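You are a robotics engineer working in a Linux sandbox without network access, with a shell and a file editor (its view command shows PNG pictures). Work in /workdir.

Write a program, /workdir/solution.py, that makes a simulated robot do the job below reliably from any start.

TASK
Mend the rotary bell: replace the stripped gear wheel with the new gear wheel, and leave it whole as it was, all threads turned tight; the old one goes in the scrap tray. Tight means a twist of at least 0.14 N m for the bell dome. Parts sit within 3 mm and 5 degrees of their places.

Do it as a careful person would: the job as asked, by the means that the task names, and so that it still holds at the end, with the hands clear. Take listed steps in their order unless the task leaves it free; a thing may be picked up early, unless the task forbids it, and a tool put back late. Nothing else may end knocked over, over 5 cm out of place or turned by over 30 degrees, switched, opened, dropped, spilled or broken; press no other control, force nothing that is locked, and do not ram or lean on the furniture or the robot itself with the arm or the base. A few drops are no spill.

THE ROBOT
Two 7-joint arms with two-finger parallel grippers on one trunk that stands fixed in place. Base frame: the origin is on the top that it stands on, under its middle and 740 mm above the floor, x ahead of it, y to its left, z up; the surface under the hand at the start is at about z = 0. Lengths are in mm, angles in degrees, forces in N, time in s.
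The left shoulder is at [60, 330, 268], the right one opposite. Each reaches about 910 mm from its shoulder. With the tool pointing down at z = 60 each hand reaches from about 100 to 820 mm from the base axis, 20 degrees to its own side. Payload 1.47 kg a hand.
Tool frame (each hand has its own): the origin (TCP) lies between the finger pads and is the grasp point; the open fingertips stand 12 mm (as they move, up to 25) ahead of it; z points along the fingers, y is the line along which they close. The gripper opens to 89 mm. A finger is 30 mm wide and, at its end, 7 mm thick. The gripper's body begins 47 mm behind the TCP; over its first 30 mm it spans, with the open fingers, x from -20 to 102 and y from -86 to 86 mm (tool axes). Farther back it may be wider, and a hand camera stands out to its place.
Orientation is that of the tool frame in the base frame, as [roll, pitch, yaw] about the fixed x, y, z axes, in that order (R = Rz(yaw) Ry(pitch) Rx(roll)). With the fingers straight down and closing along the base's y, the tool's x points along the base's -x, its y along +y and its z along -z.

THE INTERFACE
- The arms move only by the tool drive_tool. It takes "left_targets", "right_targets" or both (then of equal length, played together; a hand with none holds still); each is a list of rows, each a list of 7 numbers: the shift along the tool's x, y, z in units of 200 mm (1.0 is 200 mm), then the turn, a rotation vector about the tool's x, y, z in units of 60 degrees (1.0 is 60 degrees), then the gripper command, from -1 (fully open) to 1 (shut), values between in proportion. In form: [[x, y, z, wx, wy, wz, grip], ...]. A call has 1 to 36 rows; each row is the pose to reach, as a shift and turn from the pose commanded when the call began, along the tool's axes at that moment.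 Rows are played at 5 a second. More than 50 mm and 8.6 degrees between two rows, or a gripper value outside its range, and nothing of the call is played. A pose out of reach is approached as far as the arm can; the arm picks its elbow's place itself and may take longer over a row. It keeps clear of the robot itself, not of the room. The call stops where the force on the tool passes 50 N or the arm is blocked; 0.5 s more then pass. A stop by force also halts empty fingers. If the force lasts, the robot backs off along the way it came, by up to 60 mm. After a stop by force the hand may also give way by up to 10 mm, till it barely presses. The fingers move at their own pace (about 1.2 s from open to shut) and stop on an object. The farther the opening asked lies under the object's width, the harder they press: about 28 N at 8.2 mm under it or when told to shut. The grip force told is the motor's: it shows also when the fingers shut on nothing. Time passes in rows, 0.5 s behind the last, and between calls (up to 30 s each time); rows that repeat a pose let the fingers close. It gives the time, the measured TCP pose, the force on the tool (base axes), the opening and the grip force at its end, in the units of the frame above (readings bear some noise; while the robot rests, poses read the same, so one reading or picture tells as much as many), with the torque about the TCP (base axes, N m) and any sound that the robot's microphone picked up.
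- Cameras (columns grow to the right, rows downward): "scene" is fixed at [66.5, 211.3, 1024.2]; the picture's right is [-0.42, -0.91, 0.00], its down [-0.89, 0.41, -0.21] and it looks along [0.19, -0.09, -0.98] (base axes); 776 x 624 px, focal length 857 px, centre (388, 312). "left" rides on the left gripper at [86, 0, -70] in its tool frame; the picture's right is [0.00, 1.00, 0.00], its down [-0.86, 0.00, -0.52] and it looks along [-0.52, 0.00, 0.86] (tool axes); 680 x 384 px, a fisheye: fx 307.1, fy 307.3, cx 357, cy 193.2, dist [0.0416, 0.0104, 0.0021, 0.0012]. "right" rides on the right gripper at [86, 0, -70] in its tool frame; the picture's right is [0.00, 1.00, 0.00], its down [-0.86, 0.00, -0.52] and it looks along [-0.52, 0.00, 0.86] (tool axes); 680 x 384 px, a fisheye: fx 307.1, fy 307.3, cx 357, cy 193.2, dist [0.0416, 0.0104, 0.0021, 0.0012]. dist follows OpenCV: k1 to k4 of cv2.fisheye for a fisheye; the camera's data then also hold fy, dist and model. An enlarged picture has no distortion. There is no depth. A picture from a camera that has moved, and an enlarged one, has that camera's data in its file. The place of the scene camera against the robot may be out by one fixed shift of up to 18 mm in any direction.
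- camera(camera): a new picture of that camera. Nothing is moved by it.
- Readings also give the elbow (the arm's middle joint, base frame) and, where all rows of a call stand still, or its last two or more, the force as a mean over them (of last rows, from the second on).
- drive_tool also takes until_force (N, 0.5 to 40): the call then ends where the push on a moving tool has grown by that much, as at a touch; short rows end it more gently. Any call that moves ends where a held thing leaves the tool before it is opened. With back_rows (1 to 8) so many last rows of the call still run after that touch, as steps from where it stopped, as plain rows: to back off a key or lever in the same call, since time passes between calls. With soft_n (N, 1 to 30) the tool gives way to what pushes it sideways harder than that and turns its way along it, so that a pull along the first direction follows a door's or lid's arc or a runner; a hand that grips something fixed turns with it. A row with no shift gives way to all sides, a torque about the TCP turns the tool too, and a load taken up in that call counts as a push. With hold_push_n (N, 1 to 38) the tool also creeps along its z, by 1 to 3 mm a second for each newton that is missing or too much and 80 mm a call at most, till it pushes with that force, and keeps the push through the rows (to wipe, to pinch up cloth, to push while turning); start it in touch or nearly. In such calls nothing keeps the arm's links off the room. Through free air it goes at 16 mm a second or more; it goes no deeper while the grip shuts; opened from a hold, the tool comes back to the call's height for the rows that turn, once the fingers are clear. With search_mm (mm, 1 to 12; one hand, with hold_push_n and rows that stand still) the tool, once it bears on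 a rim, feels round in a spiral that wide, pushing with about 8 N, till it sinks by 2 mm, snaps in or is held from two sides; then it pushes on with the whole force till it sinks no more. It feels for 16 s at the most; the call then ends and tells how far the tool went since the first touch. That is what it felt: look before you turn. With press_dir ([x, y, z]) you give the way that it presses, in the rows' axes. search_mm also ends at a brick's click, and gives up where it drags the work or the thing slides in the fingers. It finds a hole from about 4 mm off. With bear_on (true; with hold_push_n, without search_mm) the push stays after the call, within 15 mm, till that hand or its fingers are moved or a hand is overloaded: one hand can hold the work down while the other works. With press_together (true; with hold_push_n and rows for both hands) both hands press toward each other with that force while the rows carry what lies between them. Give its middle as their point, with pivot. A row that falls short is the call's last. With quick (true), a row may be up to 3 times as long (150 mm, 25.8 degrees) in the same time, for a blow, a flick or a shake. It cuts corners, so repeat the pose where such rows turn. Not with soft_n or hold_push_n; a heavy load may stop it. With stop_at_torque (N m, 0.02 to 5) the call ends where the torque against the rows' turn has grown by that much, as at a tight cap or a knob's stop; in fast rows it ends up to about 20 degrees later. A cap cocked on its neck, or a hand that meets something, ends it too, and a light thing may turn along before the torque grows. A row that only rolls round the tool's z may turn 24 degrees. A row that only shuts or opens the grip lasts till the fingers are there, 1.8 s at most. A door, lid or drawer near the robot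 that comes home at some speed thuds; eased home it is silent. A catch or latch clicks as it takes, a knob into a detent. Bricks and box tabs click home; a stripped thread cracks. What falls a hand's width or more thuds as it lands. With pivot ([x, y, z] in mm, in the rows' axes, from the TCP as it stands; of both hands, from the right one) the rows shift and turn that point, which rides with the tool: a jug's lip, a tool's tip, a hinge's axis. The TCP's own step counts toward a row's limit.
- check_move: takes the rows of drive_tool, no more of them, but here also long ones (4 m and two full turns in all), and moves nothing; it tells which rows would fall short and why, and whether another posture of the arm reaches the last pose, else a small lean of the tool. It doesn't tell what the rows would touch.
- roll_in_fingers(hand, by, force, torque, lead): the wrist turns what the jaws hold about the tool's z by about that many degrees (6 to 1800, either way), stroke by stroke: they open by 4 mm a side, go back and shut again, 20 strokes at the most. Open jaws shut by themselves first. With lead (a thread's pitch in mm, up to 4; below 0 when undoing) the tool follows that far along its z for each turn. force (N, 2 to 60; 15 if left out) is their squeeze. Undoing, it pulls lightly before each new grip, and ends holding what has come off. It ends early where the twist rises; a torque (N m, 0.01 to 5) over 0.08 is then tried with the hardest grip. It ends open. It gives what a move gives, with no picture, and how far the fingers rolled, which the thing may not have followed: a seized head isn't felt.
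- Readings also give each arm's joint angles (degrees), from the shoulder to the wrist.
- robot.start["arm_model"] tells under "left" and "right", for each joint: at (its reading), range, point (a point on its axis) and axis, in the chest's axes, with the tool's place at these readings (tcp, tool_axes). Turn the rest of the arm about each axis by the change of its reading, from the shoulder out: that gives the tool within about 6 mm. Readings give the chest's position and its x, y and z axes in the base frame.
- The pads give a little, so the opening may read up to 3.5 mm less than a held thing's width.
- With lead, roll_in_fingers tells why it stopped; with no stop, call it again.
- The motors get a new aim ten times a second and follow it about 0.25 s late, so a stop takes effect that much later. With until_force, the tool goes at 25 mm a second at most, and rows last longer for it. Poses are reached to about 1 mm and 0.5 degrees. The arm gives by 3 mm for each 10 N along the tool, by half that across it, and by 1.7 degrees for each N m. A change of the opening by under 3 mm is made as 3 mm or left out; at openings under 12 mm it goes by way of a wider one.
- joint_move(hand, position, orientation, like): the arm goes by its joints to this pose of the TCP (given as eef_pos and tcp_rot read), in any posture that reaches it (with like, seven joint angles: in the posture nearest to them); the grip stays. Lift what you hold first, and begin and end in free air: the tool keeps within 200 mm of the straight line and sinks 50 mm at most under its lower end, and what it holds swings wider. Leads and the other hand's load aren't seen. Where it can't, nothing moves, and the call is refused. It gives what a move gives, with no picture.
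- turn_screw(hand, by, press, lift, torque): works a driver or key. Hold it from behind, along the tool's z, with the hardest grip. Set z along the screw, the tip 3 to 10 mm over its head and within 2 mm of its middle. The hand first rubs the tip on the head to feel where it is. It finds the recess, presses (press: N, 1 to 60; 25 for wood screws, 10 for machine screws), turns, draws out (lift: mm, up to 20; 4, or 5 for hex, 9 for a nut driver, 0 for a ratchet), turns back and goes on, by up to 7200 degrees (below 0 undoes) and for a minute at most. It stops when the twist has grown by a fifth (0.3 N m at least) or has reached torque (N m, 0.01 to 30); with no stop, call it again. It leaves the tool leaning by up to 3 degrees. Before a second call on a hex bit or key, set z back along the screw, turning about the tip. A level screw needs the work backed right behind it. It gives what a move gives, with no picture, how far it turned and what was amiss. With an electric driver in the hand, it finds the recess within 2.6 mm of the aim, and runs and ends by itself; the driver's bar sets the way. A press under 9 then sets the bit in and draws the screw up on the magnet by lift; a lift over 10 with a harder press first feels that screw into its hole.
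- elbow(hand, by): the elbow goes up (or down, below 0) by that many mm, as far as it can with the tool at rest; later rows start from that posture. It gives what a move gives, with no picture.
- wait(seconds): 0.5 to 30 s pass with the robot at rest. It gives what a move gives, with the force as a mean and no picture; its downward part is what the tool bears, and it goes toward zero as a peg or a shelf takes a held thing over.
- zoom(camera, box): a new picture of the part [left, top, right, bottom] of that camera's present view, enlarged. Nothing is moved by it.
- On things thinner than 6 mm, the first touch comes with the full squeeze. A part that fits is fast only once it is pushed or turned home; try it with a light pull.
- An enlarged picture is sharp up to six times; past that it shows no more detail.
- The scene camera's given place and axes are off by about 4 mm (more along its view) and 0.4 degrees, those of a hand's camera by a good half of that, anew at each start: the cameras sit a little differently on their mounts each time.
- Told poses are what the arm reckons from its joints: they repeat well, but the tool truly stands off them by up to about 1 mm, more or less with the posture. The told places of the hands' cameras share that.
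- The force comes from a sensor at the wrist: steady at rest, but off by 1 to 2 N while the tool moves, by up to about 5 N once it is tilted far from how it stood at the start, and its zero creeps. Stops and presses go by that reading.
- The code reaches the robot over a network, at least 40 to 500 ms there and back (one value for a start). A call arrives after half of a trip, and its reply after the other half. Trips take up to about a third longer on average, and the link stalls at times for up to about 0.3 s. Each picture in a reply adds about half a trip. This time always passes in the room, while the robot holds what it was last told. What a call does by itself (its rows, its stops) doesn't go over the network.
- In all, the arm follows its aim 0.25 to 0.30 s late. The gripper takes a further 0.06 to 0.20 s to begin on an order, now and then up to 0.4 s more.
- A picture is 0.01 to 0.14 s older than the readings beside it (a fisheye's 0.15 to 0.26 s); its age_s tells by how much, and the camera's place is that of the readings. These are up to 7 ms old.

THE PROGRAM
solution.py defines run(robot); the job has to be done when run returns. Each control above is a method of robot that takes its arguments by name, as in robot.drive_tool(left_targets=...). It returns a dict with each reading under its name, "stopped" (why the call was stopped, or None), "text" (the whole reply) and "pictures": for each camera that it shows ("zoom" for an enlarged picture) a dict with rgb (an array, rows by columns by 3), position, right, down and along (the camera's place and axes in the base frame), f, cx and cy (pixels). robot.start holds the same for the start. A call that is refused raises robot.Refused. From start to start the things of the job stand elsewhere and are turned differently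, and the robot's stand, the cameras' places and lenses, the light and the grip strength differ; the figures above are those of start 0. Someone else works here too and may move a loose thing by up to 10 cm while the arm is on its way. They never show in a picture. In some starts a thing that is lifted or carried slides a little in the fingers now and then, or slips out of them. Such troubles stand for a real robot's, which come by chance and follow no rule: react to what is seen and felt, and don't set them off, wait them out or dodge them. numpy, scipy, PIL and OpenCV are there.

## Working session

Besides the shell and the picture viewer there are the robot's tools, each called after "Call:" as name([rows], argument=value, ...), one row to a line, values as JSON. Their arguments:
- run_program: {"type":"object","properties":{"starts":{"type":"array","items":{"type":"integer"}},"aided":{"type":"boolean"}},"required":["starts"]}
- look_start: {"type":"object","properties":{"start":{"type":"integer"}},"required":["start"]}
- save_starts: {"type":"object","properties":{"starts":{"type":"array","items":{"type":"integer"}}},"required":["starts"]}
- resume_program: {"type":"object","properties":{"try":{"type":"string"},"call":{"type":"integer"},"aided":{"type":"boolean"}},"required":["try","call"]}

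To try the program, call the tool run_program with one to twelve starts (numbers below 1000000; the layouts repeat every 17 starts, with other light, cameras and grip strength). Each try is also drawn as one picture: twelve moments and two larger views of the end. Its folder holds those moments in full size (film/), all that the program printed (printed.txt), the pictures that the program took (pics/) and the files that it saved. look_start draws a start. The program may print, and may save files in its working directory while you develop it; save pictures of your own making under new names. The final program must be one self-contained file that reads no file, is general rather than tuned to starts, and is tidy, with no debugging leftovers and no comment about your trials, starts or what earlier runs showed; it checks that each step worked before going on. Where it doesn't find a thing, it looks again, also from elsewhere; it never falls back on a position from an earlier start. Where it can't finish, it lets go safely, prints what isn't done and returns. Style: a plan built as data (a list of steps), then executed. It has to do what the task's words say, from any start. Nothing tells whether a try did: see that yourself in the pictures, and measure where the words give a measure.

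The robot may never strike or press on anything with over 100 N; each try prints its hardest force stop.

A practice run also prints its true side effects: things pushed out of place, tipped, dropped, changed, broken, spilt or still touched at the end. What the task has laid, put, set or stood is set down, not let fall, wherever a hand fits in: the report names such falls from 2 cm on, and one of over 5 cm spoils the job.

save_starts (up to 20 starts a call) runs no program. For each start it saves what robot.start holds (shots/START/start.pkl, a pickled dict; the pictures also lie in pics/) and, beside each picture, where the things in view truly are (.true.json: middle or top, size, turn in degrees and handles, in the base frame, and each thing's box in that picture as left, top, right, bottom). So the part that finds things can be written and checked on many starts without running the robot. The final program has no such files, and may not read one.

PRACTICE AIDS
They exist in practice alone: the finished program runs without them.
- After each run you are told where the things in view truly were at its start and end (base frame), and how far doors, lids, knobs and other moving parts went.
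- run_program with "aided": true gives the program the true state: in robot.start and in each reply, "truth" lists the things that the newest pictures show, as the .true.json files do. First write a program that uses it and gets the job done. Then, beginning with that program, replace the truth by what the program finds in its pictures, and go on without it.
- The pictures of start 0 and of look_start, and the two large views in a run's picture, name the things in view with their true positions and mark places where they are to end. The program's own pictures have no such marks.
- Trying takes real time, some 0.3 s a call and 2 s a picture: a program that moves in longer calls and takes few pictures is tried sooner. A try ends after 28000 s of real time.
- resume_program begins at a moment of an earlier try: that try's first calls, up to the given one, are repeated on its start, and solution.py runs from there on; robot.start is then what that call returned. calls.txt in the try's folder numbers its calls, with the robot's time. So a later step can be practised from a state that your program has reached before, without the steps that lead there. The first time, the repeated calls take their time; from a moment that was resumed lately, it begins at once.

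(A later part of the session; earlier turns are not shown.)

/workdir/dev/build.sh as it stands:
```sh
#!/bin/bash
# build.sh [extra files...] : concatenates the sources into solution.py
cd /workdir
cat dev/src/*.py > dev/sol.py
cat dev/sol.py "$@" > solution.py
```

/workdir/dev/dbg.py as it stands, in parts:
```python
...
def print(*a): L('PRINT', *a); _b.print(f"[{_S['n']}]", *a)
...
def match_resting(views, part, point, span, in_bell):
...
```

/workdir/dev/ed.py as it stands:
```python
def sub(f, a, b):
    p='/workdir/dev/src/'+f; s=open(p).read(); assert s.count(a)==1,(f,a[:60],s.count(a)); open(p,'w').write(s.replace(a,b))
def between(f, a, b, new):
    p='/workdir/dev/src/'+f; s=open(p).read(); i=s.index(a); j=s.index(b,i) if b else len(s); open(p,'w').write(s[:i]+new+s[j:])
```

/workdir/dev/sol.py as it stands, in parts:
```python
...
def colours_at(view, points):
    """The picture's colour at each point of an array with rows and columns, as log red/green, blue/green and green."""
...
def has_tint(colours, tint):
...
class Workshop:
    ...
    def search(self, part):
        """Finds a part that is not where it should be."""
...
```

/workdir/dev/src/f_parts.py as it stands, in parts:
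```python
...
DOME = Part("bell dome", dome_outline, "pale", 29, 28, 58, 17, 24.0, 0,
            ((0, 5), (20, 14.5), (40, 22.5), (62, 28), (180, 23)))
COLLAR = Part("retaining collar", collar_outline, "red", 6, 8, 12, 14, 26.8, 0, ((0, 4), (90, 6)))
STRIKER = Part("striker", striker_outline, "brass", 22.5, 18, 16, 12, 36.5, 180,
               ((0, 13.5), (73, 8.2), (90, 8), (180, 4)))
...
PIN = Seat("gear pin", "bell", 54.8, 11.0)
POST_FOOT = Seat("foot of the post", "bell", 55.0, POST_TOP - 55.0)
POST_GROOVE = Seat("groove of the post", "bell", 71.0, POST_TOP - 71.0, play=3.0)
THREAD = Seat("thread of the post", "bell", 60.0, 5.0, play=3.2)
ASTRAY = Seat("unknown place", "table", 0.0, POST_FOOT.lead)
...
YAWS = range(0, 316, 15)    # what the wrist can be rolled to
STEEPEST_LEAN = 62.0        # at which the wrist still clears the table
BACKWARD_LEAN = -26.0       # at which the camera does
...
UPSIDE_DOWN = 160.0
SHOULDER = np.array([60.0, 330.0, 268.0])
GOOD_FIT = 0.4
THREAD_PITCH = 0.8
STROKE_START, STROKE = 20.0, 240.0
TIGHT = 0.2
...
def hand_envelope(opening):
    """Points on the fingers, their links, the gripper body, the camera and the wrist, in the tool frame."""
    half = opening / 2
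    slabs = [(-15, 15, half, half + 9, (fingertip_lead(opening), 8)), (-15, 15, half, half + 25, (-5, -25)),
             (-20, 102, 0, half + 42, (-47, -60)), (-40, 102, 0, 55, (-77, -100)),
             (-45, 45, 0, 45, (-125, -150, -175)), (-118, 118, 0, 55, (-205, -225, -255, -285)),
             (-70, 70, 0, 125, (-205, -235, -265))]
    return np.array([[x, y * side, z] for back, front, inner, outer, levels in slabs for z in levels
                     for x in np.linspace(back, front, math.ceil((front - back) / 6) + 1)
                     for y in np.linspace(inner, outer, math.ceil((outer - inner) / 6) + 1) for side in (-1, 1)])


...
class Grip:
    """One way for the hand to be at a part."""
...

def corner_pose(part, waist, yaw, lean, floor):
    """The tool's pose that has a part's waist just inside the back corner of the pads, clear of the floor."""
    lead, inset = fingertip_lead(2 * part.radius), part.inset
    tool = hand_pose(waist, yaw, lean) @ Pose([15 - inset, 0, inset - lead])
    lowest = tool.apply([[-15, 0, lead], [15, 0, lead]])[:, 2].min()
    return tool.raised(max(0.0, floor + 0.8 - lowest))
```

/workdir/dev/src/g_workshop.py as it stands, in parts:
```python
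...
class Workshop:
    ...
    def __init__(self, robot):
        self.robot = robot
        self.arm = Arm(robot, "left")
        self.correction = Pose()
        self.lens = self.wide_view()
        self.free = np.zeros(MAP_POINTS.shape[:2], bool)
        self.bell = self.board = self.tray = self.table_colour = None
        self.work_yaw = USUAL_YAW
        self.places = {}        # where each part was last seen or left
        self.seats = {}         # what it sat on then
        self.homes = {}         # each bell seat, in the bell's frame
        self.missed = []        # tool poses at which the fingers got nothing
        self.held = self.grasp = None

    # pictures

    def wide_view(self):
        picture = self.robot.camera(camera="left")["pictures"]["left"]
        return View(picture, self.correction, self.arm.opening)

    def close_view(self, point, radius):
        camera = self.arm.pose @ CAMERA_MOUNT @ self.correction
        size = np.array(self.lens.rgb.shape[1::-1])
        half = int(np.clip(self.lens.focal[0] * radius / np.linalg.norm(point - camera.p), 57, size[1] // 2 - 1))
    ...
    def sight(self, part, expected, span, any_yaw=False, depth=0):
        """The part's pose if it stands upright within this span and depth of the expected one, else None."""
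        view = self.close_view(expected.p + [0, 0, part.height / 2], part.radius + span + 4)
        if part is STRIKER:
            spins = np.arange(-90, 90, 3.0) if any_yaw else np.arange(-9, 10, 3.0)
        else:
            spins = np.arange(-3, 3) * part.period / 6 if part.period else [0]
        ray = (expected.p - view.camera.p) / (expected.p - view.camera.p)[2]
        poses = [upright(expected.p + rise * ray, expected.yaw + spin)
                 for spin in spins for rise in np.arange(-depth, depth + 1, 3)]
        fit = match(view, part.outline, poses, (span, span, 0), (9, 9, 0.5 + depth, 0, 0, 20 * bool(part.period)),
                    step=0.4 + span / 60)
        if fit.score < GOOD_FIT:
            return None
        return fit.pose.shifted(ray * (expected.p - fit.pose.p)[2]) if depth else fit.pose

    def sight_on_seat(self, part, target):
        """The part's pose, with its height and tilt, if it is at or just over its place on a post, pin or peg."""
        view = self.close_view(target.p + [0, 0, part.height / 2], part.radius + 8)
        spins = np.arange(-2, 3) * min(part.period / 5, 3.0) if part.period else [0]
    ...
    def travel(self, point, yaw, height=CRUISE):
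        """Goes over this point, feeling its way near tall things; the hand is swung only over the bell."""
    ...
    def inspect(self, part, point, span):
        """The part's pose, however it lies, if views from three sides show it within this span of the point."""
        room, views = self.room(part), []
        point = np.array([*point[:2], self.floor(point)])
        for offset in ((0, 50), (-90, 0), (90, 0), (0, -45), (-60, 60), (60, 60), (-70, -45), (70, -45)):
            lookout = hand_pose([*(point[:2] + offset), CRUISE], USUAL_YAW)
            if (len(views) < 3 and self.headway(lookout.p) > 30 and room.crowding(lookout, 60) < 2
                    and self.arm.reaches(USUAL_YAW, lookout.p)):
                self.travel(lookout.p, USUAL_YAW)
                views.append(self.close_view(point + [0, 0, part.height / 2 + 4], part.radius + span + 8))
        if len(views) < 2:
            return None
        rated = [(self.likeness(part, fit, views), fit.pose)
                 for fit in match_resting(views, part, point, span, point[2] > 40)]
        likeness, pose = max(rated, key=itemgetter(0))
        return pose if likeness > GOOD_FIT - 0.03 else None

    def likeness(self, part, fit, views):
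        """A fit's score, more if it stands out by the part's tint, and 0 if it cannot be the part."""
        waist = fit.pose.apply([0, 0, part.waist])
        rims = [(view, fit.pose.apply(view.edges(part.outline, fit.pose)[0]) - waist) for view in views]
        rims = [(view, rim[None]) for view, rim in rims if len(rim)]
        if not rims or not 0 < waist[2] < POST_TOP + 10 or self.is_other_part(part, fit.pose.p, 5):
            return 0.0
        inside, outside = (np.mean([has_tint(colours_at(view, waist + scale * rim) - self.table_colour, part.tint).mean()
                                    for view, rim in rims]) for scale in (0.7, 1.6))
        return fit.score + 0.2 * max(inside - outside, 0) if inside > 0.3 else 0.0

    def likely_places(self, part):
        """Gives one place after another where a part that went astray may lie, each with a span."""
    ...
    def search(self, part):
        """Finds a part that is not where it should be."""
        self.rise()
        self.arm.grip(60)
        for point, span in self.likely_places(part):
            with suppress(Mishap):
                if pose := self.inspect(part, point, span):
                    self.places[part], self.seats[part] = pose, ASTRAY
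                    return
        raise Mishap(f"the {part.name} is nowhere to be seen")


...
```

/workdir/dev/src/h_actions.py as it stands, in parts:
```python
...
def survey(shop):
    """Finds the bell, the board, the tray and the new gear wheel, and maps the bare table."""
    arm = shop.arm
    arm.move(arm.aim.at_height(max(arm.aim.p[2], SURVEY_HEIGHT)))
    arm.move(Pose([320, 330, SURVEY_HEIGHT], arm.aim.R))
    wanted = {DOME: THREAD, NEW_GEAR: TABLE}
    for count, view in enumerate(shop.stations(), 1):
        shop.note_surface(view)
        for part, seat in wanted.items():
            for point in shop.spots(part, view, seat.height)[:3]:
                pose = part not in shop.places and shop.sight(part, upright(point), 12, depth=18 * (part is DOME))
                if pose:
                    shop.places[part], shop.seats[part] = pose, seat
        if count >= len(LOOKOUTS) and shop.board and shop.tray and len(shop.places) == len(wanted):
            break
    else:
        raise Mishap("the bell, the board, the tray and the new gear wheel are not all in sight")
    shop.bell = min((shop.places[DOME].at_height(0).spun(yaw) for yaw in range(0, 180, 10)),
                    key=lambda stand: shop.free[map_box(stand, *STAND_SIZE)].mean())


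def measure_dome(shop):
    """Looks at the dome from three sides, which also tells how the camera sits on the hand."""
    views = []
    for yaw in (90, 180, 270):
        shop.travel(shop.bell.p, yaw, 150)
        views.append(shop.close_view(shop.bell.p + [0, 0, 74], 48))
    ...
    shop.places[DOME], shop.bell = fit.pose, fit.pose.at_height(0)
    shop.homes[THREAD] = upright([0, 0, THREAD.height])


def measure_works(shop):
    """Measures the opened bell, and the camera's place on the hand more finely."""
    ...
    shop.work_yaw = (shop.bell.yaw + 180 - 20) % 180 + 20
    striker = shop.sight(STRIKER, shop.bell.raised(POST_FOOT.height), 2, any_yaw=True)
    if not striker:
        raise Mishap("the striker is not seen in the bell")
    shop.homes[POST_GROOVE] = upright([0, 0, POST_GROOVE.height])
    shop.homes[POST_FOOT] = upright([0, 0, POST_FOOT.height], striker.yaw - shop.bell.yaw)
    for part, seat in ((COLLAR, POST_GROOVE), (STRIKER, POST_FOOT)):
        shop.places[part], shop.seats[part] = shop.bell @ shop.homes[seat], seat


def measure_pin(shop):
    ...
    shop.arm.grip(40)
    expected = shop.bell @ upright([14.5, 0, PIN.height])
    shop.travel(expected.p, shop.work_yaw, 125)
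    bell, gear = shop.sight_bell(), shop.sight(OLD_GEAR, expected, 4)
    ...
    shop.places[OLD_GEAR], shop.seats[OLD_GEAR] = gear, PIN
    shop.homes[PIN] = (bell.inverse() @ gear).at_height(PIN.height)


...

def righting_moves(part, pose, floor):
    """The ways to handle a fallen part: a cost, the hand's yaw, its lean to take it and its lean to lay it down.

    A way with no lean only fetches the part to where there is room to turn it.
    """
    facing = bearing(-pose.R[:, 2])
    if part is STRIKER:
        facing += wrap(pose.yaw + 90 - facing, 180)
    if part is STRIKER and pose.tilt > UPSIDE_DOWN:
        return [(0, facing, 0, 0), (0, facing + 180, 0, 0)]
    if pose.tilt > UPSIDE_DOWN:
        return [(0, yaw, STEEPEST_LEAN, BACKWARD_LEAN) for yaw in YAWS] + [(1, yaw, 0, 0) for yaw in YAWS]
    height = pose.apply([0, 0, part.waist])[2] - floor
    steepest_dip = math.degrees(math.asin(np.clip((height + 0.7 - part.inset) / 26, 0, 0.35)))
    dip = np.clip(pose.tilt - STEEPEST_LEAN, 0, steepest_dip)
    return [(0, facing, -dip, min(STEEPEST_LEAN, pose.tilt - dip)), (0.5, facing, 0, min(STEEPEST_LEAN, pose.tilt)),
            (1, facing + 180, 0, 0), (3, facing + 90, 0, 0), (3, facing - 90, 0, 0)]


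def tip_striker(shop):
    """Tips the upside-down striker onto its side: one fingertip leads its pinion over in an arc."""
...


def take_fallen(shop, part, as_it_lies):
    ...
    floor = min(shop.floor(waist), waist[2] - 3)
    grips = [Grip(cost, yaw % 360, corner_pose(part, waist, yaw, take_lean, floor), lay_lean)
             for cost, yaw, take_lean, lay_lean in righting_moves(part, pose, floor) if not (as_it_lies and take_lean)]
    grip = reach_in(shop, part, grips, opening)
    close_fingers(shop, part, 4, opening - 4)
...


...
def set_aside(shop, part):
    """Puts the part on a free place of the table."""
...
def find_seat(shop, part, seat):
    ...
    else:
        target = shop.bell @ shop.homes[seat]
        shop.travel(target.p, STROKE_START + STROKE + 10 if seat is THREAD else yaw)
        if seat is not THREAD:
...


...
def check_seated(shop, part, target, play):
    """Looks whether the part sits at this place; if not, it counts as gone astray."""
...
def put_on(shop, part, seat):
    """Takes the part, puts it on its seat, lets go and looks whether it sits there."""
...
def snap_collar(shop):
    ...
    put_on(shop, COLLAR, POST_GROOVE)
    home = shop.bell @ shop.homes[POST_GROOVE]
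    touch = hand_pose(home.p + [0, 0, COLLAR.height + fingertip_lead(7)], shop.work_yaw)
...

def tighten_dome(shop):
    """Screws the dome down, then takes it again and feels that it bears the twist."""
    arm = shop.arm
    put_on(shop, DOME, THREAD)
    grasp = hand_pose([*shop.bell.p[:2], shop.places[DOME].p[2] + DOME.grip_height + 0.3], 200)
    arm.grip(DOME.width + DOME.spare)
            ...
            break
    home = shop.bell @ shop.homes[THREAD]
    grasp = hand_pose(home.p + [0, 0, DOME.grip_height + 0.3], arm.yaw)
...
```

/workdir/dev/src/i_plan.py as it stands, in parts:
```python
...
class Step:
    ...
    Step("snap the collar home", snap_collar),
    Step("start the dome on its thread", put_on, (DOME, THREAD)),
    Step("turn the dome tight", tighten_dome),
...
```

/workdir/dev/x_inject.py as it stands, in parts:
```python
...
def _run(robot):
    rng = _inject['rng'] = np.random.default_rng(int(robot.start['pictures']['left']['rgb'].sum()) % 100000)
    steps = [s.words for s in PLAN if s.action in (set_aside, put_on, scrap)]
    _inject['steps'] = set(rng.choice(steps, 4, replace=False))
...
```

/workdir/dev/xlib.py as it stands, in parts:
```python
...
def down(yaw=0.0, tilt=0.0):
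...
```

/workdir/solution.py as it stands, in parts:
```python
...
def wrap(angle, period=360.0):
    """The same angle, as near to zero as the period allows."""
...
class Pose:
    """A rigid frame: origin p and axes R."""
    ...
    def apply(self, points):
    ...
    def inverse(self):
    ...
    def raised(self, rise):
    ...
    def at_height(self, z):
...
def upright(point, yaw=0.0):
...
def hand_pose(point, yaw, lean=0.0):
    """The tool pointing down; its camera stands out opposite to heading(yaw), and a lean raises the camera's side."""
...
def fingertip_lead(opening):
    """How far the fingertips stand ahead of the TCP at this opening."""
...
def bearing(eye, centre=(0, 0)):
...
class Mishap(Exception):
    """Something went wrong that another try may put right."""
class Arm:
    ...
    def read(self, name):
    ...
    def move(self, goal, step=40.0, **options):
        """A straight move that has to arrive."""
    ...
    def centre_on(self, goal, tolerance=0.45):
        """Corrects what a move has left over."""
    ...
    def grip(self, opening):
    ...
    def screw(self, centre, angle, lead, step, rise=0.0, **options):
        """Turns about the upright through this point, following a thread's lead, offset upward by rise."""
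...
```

View /tmp/m.png

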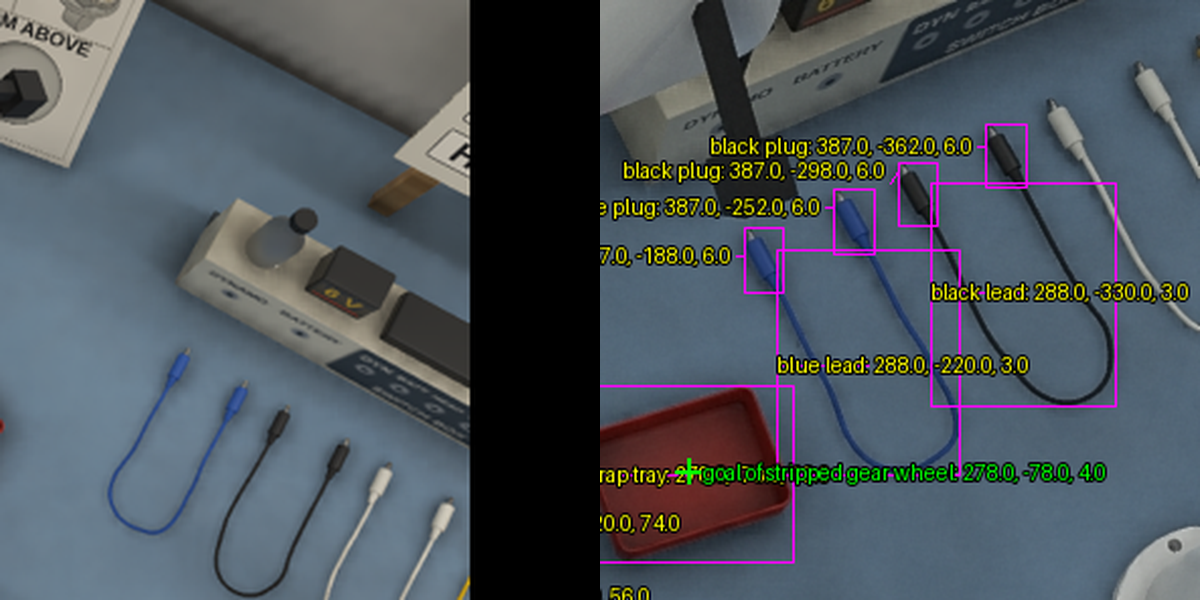

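```bash
cd /workdir; python3 - <<'P'
import re,glob,numpy as np,collections
D=collections.defaultdict(list)
for f in sorted(glob.glob('runs/03[4-9]_*/log.txt')+glob.glob('runs/04*/log.txt')):
    prev=None
    for l in open(f):
        m=re.search(r' F \[(.*?)\] Tz \S+ op (\S+)',l)
        if not m: continue
        F=np.array(eval(m[1]))
        if 'close_fingers' in l: D['fallen' if 'take_fallen' in l else round(float(m[2])/4)*4].append((round(float(np.linalg.norm(F-prev)),1),f[5:17]))
        prev=F
for k,v in D.items(): v.sort(reverse=True); print(k,len(v),[x[0] for x in v[:8]],v[0][1])
P
grep -h -B1 "heard: pop" runs/041_start20[0-2]/log.txt | cut -c1-220; grep -h "FIT sight striker" runs/041_*/log.txt | awk '{print $(NF-4)}' | sort -n | uniq -c | head -30 | tr '\n' ' '; grep -h -A30 "measure the opened" runs/041_*/log.txt | grep -E "FIT sight striker|STATE" | sed -E 's/.*FIT sight striker_outline/S/; s/.*bell/B/; s/board.*//' | cut -c1-60 | head -30
```

```text
56 55 [0.8, 0.8, 0.7, 0.7, 0.5, 0.5, 0.5, 0.5] 041_start210
12 52 [2.6, 2.6, 2.3, 2.2, 1.8, 1.8, 1.5, 1.4] 042_start45/
16 55 [2.6, 2.4, 0.9, 0.8, 0.7, 0.7, 0.6, 0.6] 041_start211
20 52 [2.5, 2.0, 1.4, 1.0, 1.0, 0.8, 0.8, 0.7] 042_start43/
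fallen 50 [16.9, 3.1, 1.9, 1.8, 1.4, 1.2, 0.6, 0.5] 042_start44/
60 5 [0.5, 0.4, 0.2, 0.2, 0.2] 041_start208
8 2 [0.2, 0.1] 034_start5/l
44 1 [0.2] 038_start5/l
[111 t=159.1] pick_up>take_standing>close_fingers>grip 1  pos [318.4, 70.8, 97.9] rot [-179.7, 0.3, -90.0] F [-0.2, 0.0, 0.7] Tz -0.01 op 12.0 25.2  J [31, -7, 14, 149, 2, 38, -46]
[112 t=161.5] pick_up>take_standing>move>drive 9  pos [318.7, 70.4, 120.2] rot [-179.7, 0.3, -90.0] F [0.1, -0.1, -0.1] Tz 0.0 op 12.0 24.9 ['heard: pop'] J [31, -10, 14, 147, 3, 43, -47]
--
[110 t=189.5] pick_up>take_standing>close_fingers>grip 1  pos [317.9, 170.5, 98.0] rot [-179.9, 0.1, -90.0] F [0.4, 0.2, 0.1] Tz 0.01 op 12.2 25.2  J [30, -20, 2, 160, 1, 39, -59]
[111 t=192.2] pick_up>take_standing>move>drive 9  pos [317.5, 170.4, 119.8] rot [-179.9, 0.1, -90.0] F [0.0, -0.3, -0.3] Tz 0.0 op 12.2 25.4 ['heard: pop'] J [30, -23, 2, 159, 1, 44, -59]
--
[109 t=167.6] pick_up>take_standing>close_fingers>grip 1  pos [317.6, 20.3, 97.6] rot [-180.0, -0.2, -89.4] F [0.2, -0.1, -0.1] Tz 0.02 op 11.9 25.1  J [29, 0, 21, 141, 0, 39, -40]
[110 t=170.0] pick_up>take_standing>move>drive 9  pos [317.3, 20.4, 119.8] rot [-180.0, -0.2, -89.4] F [-0.2, -0.3, -0.5] Tz 0.0 op 11.9 25.0 ['heard: pop'] J [29, -4, 21, 140, 2, 43, -41]
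      1 -94.2       1 -94.1       2 -90.5       2 -90.4       4 -90.2       7 -90.1       5 -90.0      12 -89.9       2 -89.8       6 -89.6       2 -89.5       2 -89.4       2 -89.3 S [318.52  70.09  56.07] yaw -89.8 tilt 0.0 score 0.80
B [318.52  70.56   0.  ] yaw -89.8 tilt 0.0 
S [317.88 170.23  55.48] yaw -90.0 tilt 0.0 score 0.83
B [317.9  170.27   0.  ] yaw -89.9 tilt 0.0 
S [317.49  20.59  55.44] yaw -89.9 tilt 0.0 score 0.84
B [317.5   20.59   0.  ] yaw -89.7 tilt 0.0 
S [268.52  69.79  54.89] yaw -89.9 tilt 0.0 score 0.83
B [268.46  69.54   0.  ] yaw -89.6 tilt 0.0 
S [318.6  120.39  54.83] yaw -90.4 tilt 0.0 score 0.83
B [318.6  120.18   0.  ] yaw -90.0 tilt 0.0 
S [318.21 169.95  55.54] yaw -89.9 tilt 0.0 score 0.85
B [318.19 170.13   0.  ] yaw -90.0 tilt 0.0 
S [317.83 169.7   55.21] yaw -90.1 tilt 0.0 score 0.84
B [317.83 169.72   0.  ] yaw -89.9 tilt 0.0 
S [267.93  70.09  55.36] yaw -89.9 tilt 0.0 score 0.82
B [267.87  70.18   0.  ] yaw -89.8 tilt 0.0 
S [317.95  19.3   55.24] yaw -90.2 tilt 0.0 score 0.82
B [318.04  19.38   0.  ] yaw -90.1 tilt 0.0 
S [267.38  69.96  55.14] yaw -90.1 tilt 0.0 score 0.82
B [267.37  69.89   0.  ] yaw -89.7 tilt 0.0 
S [267.26 171.08  55.21] yaw -89.9 tilt 0.0 score 0.84
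B [267.2  171.02   0.  ] yaw -89.6 tilt 0.0 
S [317.87  20.86  55.13] yaw -89.6 tilt 0.0 score 0.82
B [317.87  20.83   0.  ] yaw -89.3 tilt 0.0 
```

```bash
cd /workdir; python3 - <<'P'
import sys; sys.path.insert(0,'dev')
from ed import *
# envelope
sub('f_parts.py','''             (-20, 102, 0, half + 42, (-47, -60)), (-40, 102, 0, 55, (-77, -100)),
             (-45, 45, 0, 45, (-125, -150, -175)), (-118, 118, 0, 55, (-205, -225, -255, -285)),
             (-70, 70, 0, 125, (-205, -235, -265))]''','''             (-20, 20, 0, half + 42, (-47, -60)), (20, 102, 0, 20, (-47, -60, -77, -100)),
             (-40, 40, 0, 55, (-77, -100)), (-45, 45, 0, 45, (-125, -150, -175)),
             (-118, 118, 0, 55, (-205, -225, -255, -285)), (-70, 70, 0, 125, (-205, -235, -265))]''')
between('f_parts.py','def corner_pose(',None,'''def corner_pose(part, waist, yaw, lean, floor, corner=1):
    """The tool's pose, clear of the floor, that has a part's waist just inside the pads' back (1) or front corner."""
    lead, inset = fingertip_lead(2 * part.radius), part.inset
    tool = hand_pose(waist, yaw, lean) @ Pose([corner * (15 - inset), 0, inset - lead])
    lowest = tool.apply([[-15, 0, lead], [15, 0, lead]])[:, 2].min()
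    return tool.raised(max(0.0, floor + 0.8 - lowest))


''')
between('h_actions.py','def righting_moves(','def tip_striker(','''def righting_moves(part, pose, floor):
    """The ways to handle a fallen part: a cost, the hand's yaw, its lean to take it and its lean to lay it down.

    A way with no lean only fetches the part to where there is room to turn it.
    """
    facing = bearing(-pose.R[:, 2])
    if part is STRIKER:
        facing += wrap(pose.yaw + 90 - facing, 180)
    fetches = [(1 + 2 * bool(angle % 180) + 2 * bool(angle % 90), facing + angle, 0, 0) for angle in range(0, 360, 15)]
    if pose.tilt > UPSIDE_DOWN:
        return fetches + [(0, yaw, STEEPEST_LEAN, BACKWARD_LEAN) for yaw in YAWS if part is not STRIKER]
    height = pose.apply([0, 0, part.waist])[2] - floor
    steepest_dip = math.degrees(math.asin(np.clip((height + 0.7 - part.inset) / 26, 0, 0.35)))
    dip = np.clip(pose.tilt - STEEPEST_LEAN, 0, steepest_dip)
    return fetches + [(0, facing, -dip, min(STEEPEST_LEAN, pose.tilt - dip)),
                      (0.5, facing, 0, min(STEEPEST_LEAN, pose.tilt))]


''')
sub('h_actions.py','''    grips = [Grip(cost, yaw % 360, corner_pose(part, waist, yaw, take_lean, floor), lay_lean)
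             for cost, yaw, take_lean, lay_lean in righting_moves(part, pose, floor) if not (as_it_lies and take_lean)]
''','''    grips = [Grip(cost, yaw % 360, corner_pose(part, waist, yaw, take_lean, floor, corner), lay_lean)
             for cost, yaw, take_lean, lay_lean in righting_moves(part, pose, floor) if not (as_it_lies and take_lean)
             for corner in ([1] if lay_lean else [1, -1])]
''')
sub('h_actions.py','''    arm = shop.arm
    arm.grip(max(narrowest - 7, 0))
    if not narrowest < arm.opening < widest:
''','''    arm = shop.arm
    zero = arm.force
    arm.grip(max(narrowest - 7, 0))
    if not narrowest < arm.opening < widest or np.linalg.norm(arm.force - zero) > 9:
''')
sub('h_actions.py','''    striker = shop.sight(STRIKER, shop.bell.raised(POST_FOOT.height), 2, any_yaw=True)
    if not striker:
        raise Mishap("the striker is not seen in the bell")
    shop.homes[POST_GROOVE] = upright([0, 0, POST_GROOVE.height])
    shop.homes[POST_FOOT] = upright([0, 0, POST_FOOT.height], striker.yaw - shop.bell.yaw)
    for part, seat in ((COLLAR, POST_GROOVE), (STRIKER, POST_FOOT)):
        shop.places[part], shop.seats[part] = shop.bell @ shop.homes[seat], seat
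''','''    shop.places[COLLAR], shop.seats[COLLAR] = shop.home(POST_GROOVE), POST_GROOVE
    shop.places[STRIKER], shop.seats[STRIKER] = sight_striker(shop), POST_FOOT
''')
sub('h_actions.py','''def measure_works(shop):''','''def sight_striker(shop):
    """The striker's pose on the post, however it is turned."""
    striker = shop.sight(STRIKER, shop.home(POST_FOOT), 2, any_yaw=True)
    if not striker:
        raise Mishap("the striker is not seen in the bell")
    return striker


def measure_works(shop):''')
sub('h_actions.py','''    shop.homes[THREAD] = upright([0, 0, THREAD.height])
''','')
sub('h_actions.py','''    expected = shop.bell @ upright([14.5, 0, PIN.height])
''','''    expected = shop.home(PIN)
''')
sub('h_actions.py','''    shop.homes[PIN] = (bell.inverse() @ gear).at_height(PIN.height)''','''    shop.homes[PIN] = (bell.inverse() @ gear).at_height(PIN.height)''')
sub('h_actions.py','''        target = shop.bell @ shop.homes[seat]
        shop.travel(target.p, STROKE_START + STROKE + 10 if seat is THREAD else yaw)''','''        target = shop.home(seat)
        shop.travel(target.p, STROKE_END if seat is THREAD else yaw)''')
sub('h_actions.py','home = shop.bell @ shop.homes[POST_GROOVE]','home = shop.home(POST_GROOVE)')
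sub('h_actions.py','home = shop.bell @ shop.homes[THREAD]','home = shop.home(THREAD)')
sub('f_parts.py','STROKE_START, STROKE = 20.0, 240.0','STROKE_START, STROKE_END, STROKE = 20.0, 270.0, 240.0   # yaws and turn of the wrist at the dome')
sub('f_parts.py','GOOD_FIT = 0.4\n','GOOD_FIT = 0.4\nSURE_FIT = 0.5\n')
sub('g_workshop.py','''        self.homes = {}         # each bell seat, in the bell's frame
''','''        self.homes = {seat: upright([14.5 * (seat is PIN), 0, seat.height])     # in the bell's frame
                      for seat in (PIN, POST_FOOT, POST_GROOVE, THREAD)}
''')
sub('g_workshop.py','''    # pictures
''','''    def home(self, seat):
        """The pose of a part that sits on this seat of the bell."""
        return self.bell @ self.homes[seat]

    # pictures
''')
sub('g_workshop.py','''        """The part's pose, however it lies, if views from three sides show it within this span of the point."""''','''        """Looks from three sides for the part, however it lies, within this span; gives a likeness and a pose."""''')
sub('g_workshop.py','''            return None
        rated = [(self.likeness(part, fit, views), fit.pose)
                 for fit in match_resting(views, part, point, span, point[2] > 40)]
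        likeness, pose = max(rated, key=itemgetter(0))
        return pose if likeness > GOOD_FIT - 0.03 else None
''','''            raise Mishap("there is no room to look")
        return max(((self.likeness(part, fit, views), fit.pose)
                    for fit in match_resting(views, part, point, span, point[2] > 40)), key=itemgetter(0))
''')
sub('g_workshop.py','''        for point, span in self.likely_places(part):
            with suppress(Mishap):
                if pose := self.inspect(part, point, span):
                    self.places[part], self.seats[part] = pose, ASTRAY
                    return
        raise Mishap(f"the {part.name} is nowhere to be seen")
''','''        likeness, pose = GOOD_FIT - 0.03, None
        for point, span in self.likely_places(part):
            with suppress(Mishap):
                likeness, pose = max((likeness, pose), self.inspect(part, point, span), key=itemgetter(0))
            if likeness > SURE_FIT:
                break
        if not pose:
            raise Mishap(f"the {part.name} is nowhere to be seen")
        self.places[part], self.seats[part] = pose, ASTRAY
''')
sub('h_actions.py','''def tighten_dome(shop):
    """Screws the dome down, then takes it again and feels that it bears the twist."""
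    arm = shop.arm
    put_on(shop, DOME, THREAD)
''','''def review_works(shop):
    """Looks whether the works are whole, and turns the striker back if something has knocked it round."""
    arm, home = shop.arm, shop.home(POST_FOOT)
    arm.grip(STRIKER.width + STRIKER.spare)
    shop.travel(home.p, shop.work_yaw, 130)
    shop.places[STRIKER] = sight_striker(shop)
    askew = wrap(shop.places[STRIKER].yaw - home.yaw, 180)
    if abs(askew) > 3:
        grasp = hand_pose(home.p + [0, 0, STRIKER.grip_height], shop.work_yaw + askew)
        shop.travel(home.p, shop.work_yaw + askew, 130)
        arm.move(grasp, step=3, until_force=4)
        arm.centre_on(grasp)
        arm.grip(STRIKER.width - 8)
        arm.screw(home.p, -askew, 0, 4, stop_at_torque=0.12)
        arm.grip(STRIKER.width + STRIKER.spare)
        arm.move(arm.aim.at_height(130), step=6, settle=2)
    for part, seat in ((STRIKER, POST_FOOT), (COLLAR, POST_GROOVE)):
        check_seated(shop, part, shop.home(seat), 1.8)


def close_bell(shop):
    """Starts the dome on its thread once the works are seen to be in order."""
    if shop.seats[DOME] is ASTRAY:
        set_aside(shop, DOME)
    if shop.seats[DOME] is not THREAD:
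        review_works(shop)
        put_on(shop, DOME, THREAD)


def tighten_dome(shop):
    """Screws the dome down, then takes it again and feels that it bears the twist."""
    arm = shop.arm
    close_bell(shop)
''')
sub('i_plan.py','Step("start the dome on its thread", put_on, (DOME, THREAD)),','Step("start the dome on its thread", close_bell),')
s=open('dev/x_inject.py').read().replace('(set_aside, put_on, scrap)','(set_aside, put_on, scrap, close_bell)'); open('dev/x_inject.py','w').write(s)
s=open('dev/mkstate.py').read()
import re
s=re.sub(r"\n    shop.homes = .*'''\)","''')",s); open('dev/mkstate.py','w').write(s)
P
grep -n "homes" dev/src/*.py; dev/build.sh dev/dbg.py dev/x_inject.py; python3 -c "import ast;ast.parse(open('solution.py').read())"; awk 'length>120{print FILENAME": "FNR}' dev/src/*.py
```

```text
dev/src/g_workshop.py:16:        self.homes = {seat: upright([14.5 * (seat is PIN), 0, seat.height])     # in the bell's frame
dev/src/g_workshop.py:23:        return self.bell @ self.homes[seat]
dev/src/h_actions.py:80:    shop.homes[PIN] = (bell.inverse() @ gear).at_height(PIN.height)
dev/src/h_actions.py:326:            target = shop.sight_bell() @ shop.homes[seat]
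dev/src/g_workshop.py: 252
```

```bash
cd /workdir; python3 - <<'P'
import sys; sys.path.insert(0,'dev')
from ed import *
sub('g_workshop.py','''        inside, outside = (np.mean([has_tint(colours_at(view, waist + scale * rim) - self.table_colour, part.tint).mean()
                                    for view, rim in rims]) for scale in (0.7, 1.6))
''','''        inside, outside = (
            np.mean([has_tint(colours_at(view, waist + scale * rim) - self.table_colour, part.tint).mean()
                     for view, rim in rims]) for scale in (0.7, 1.6))
''')
P
dev/build.sh dev/dbg.py dev/x_inject.py
```

```text
(no output)
```

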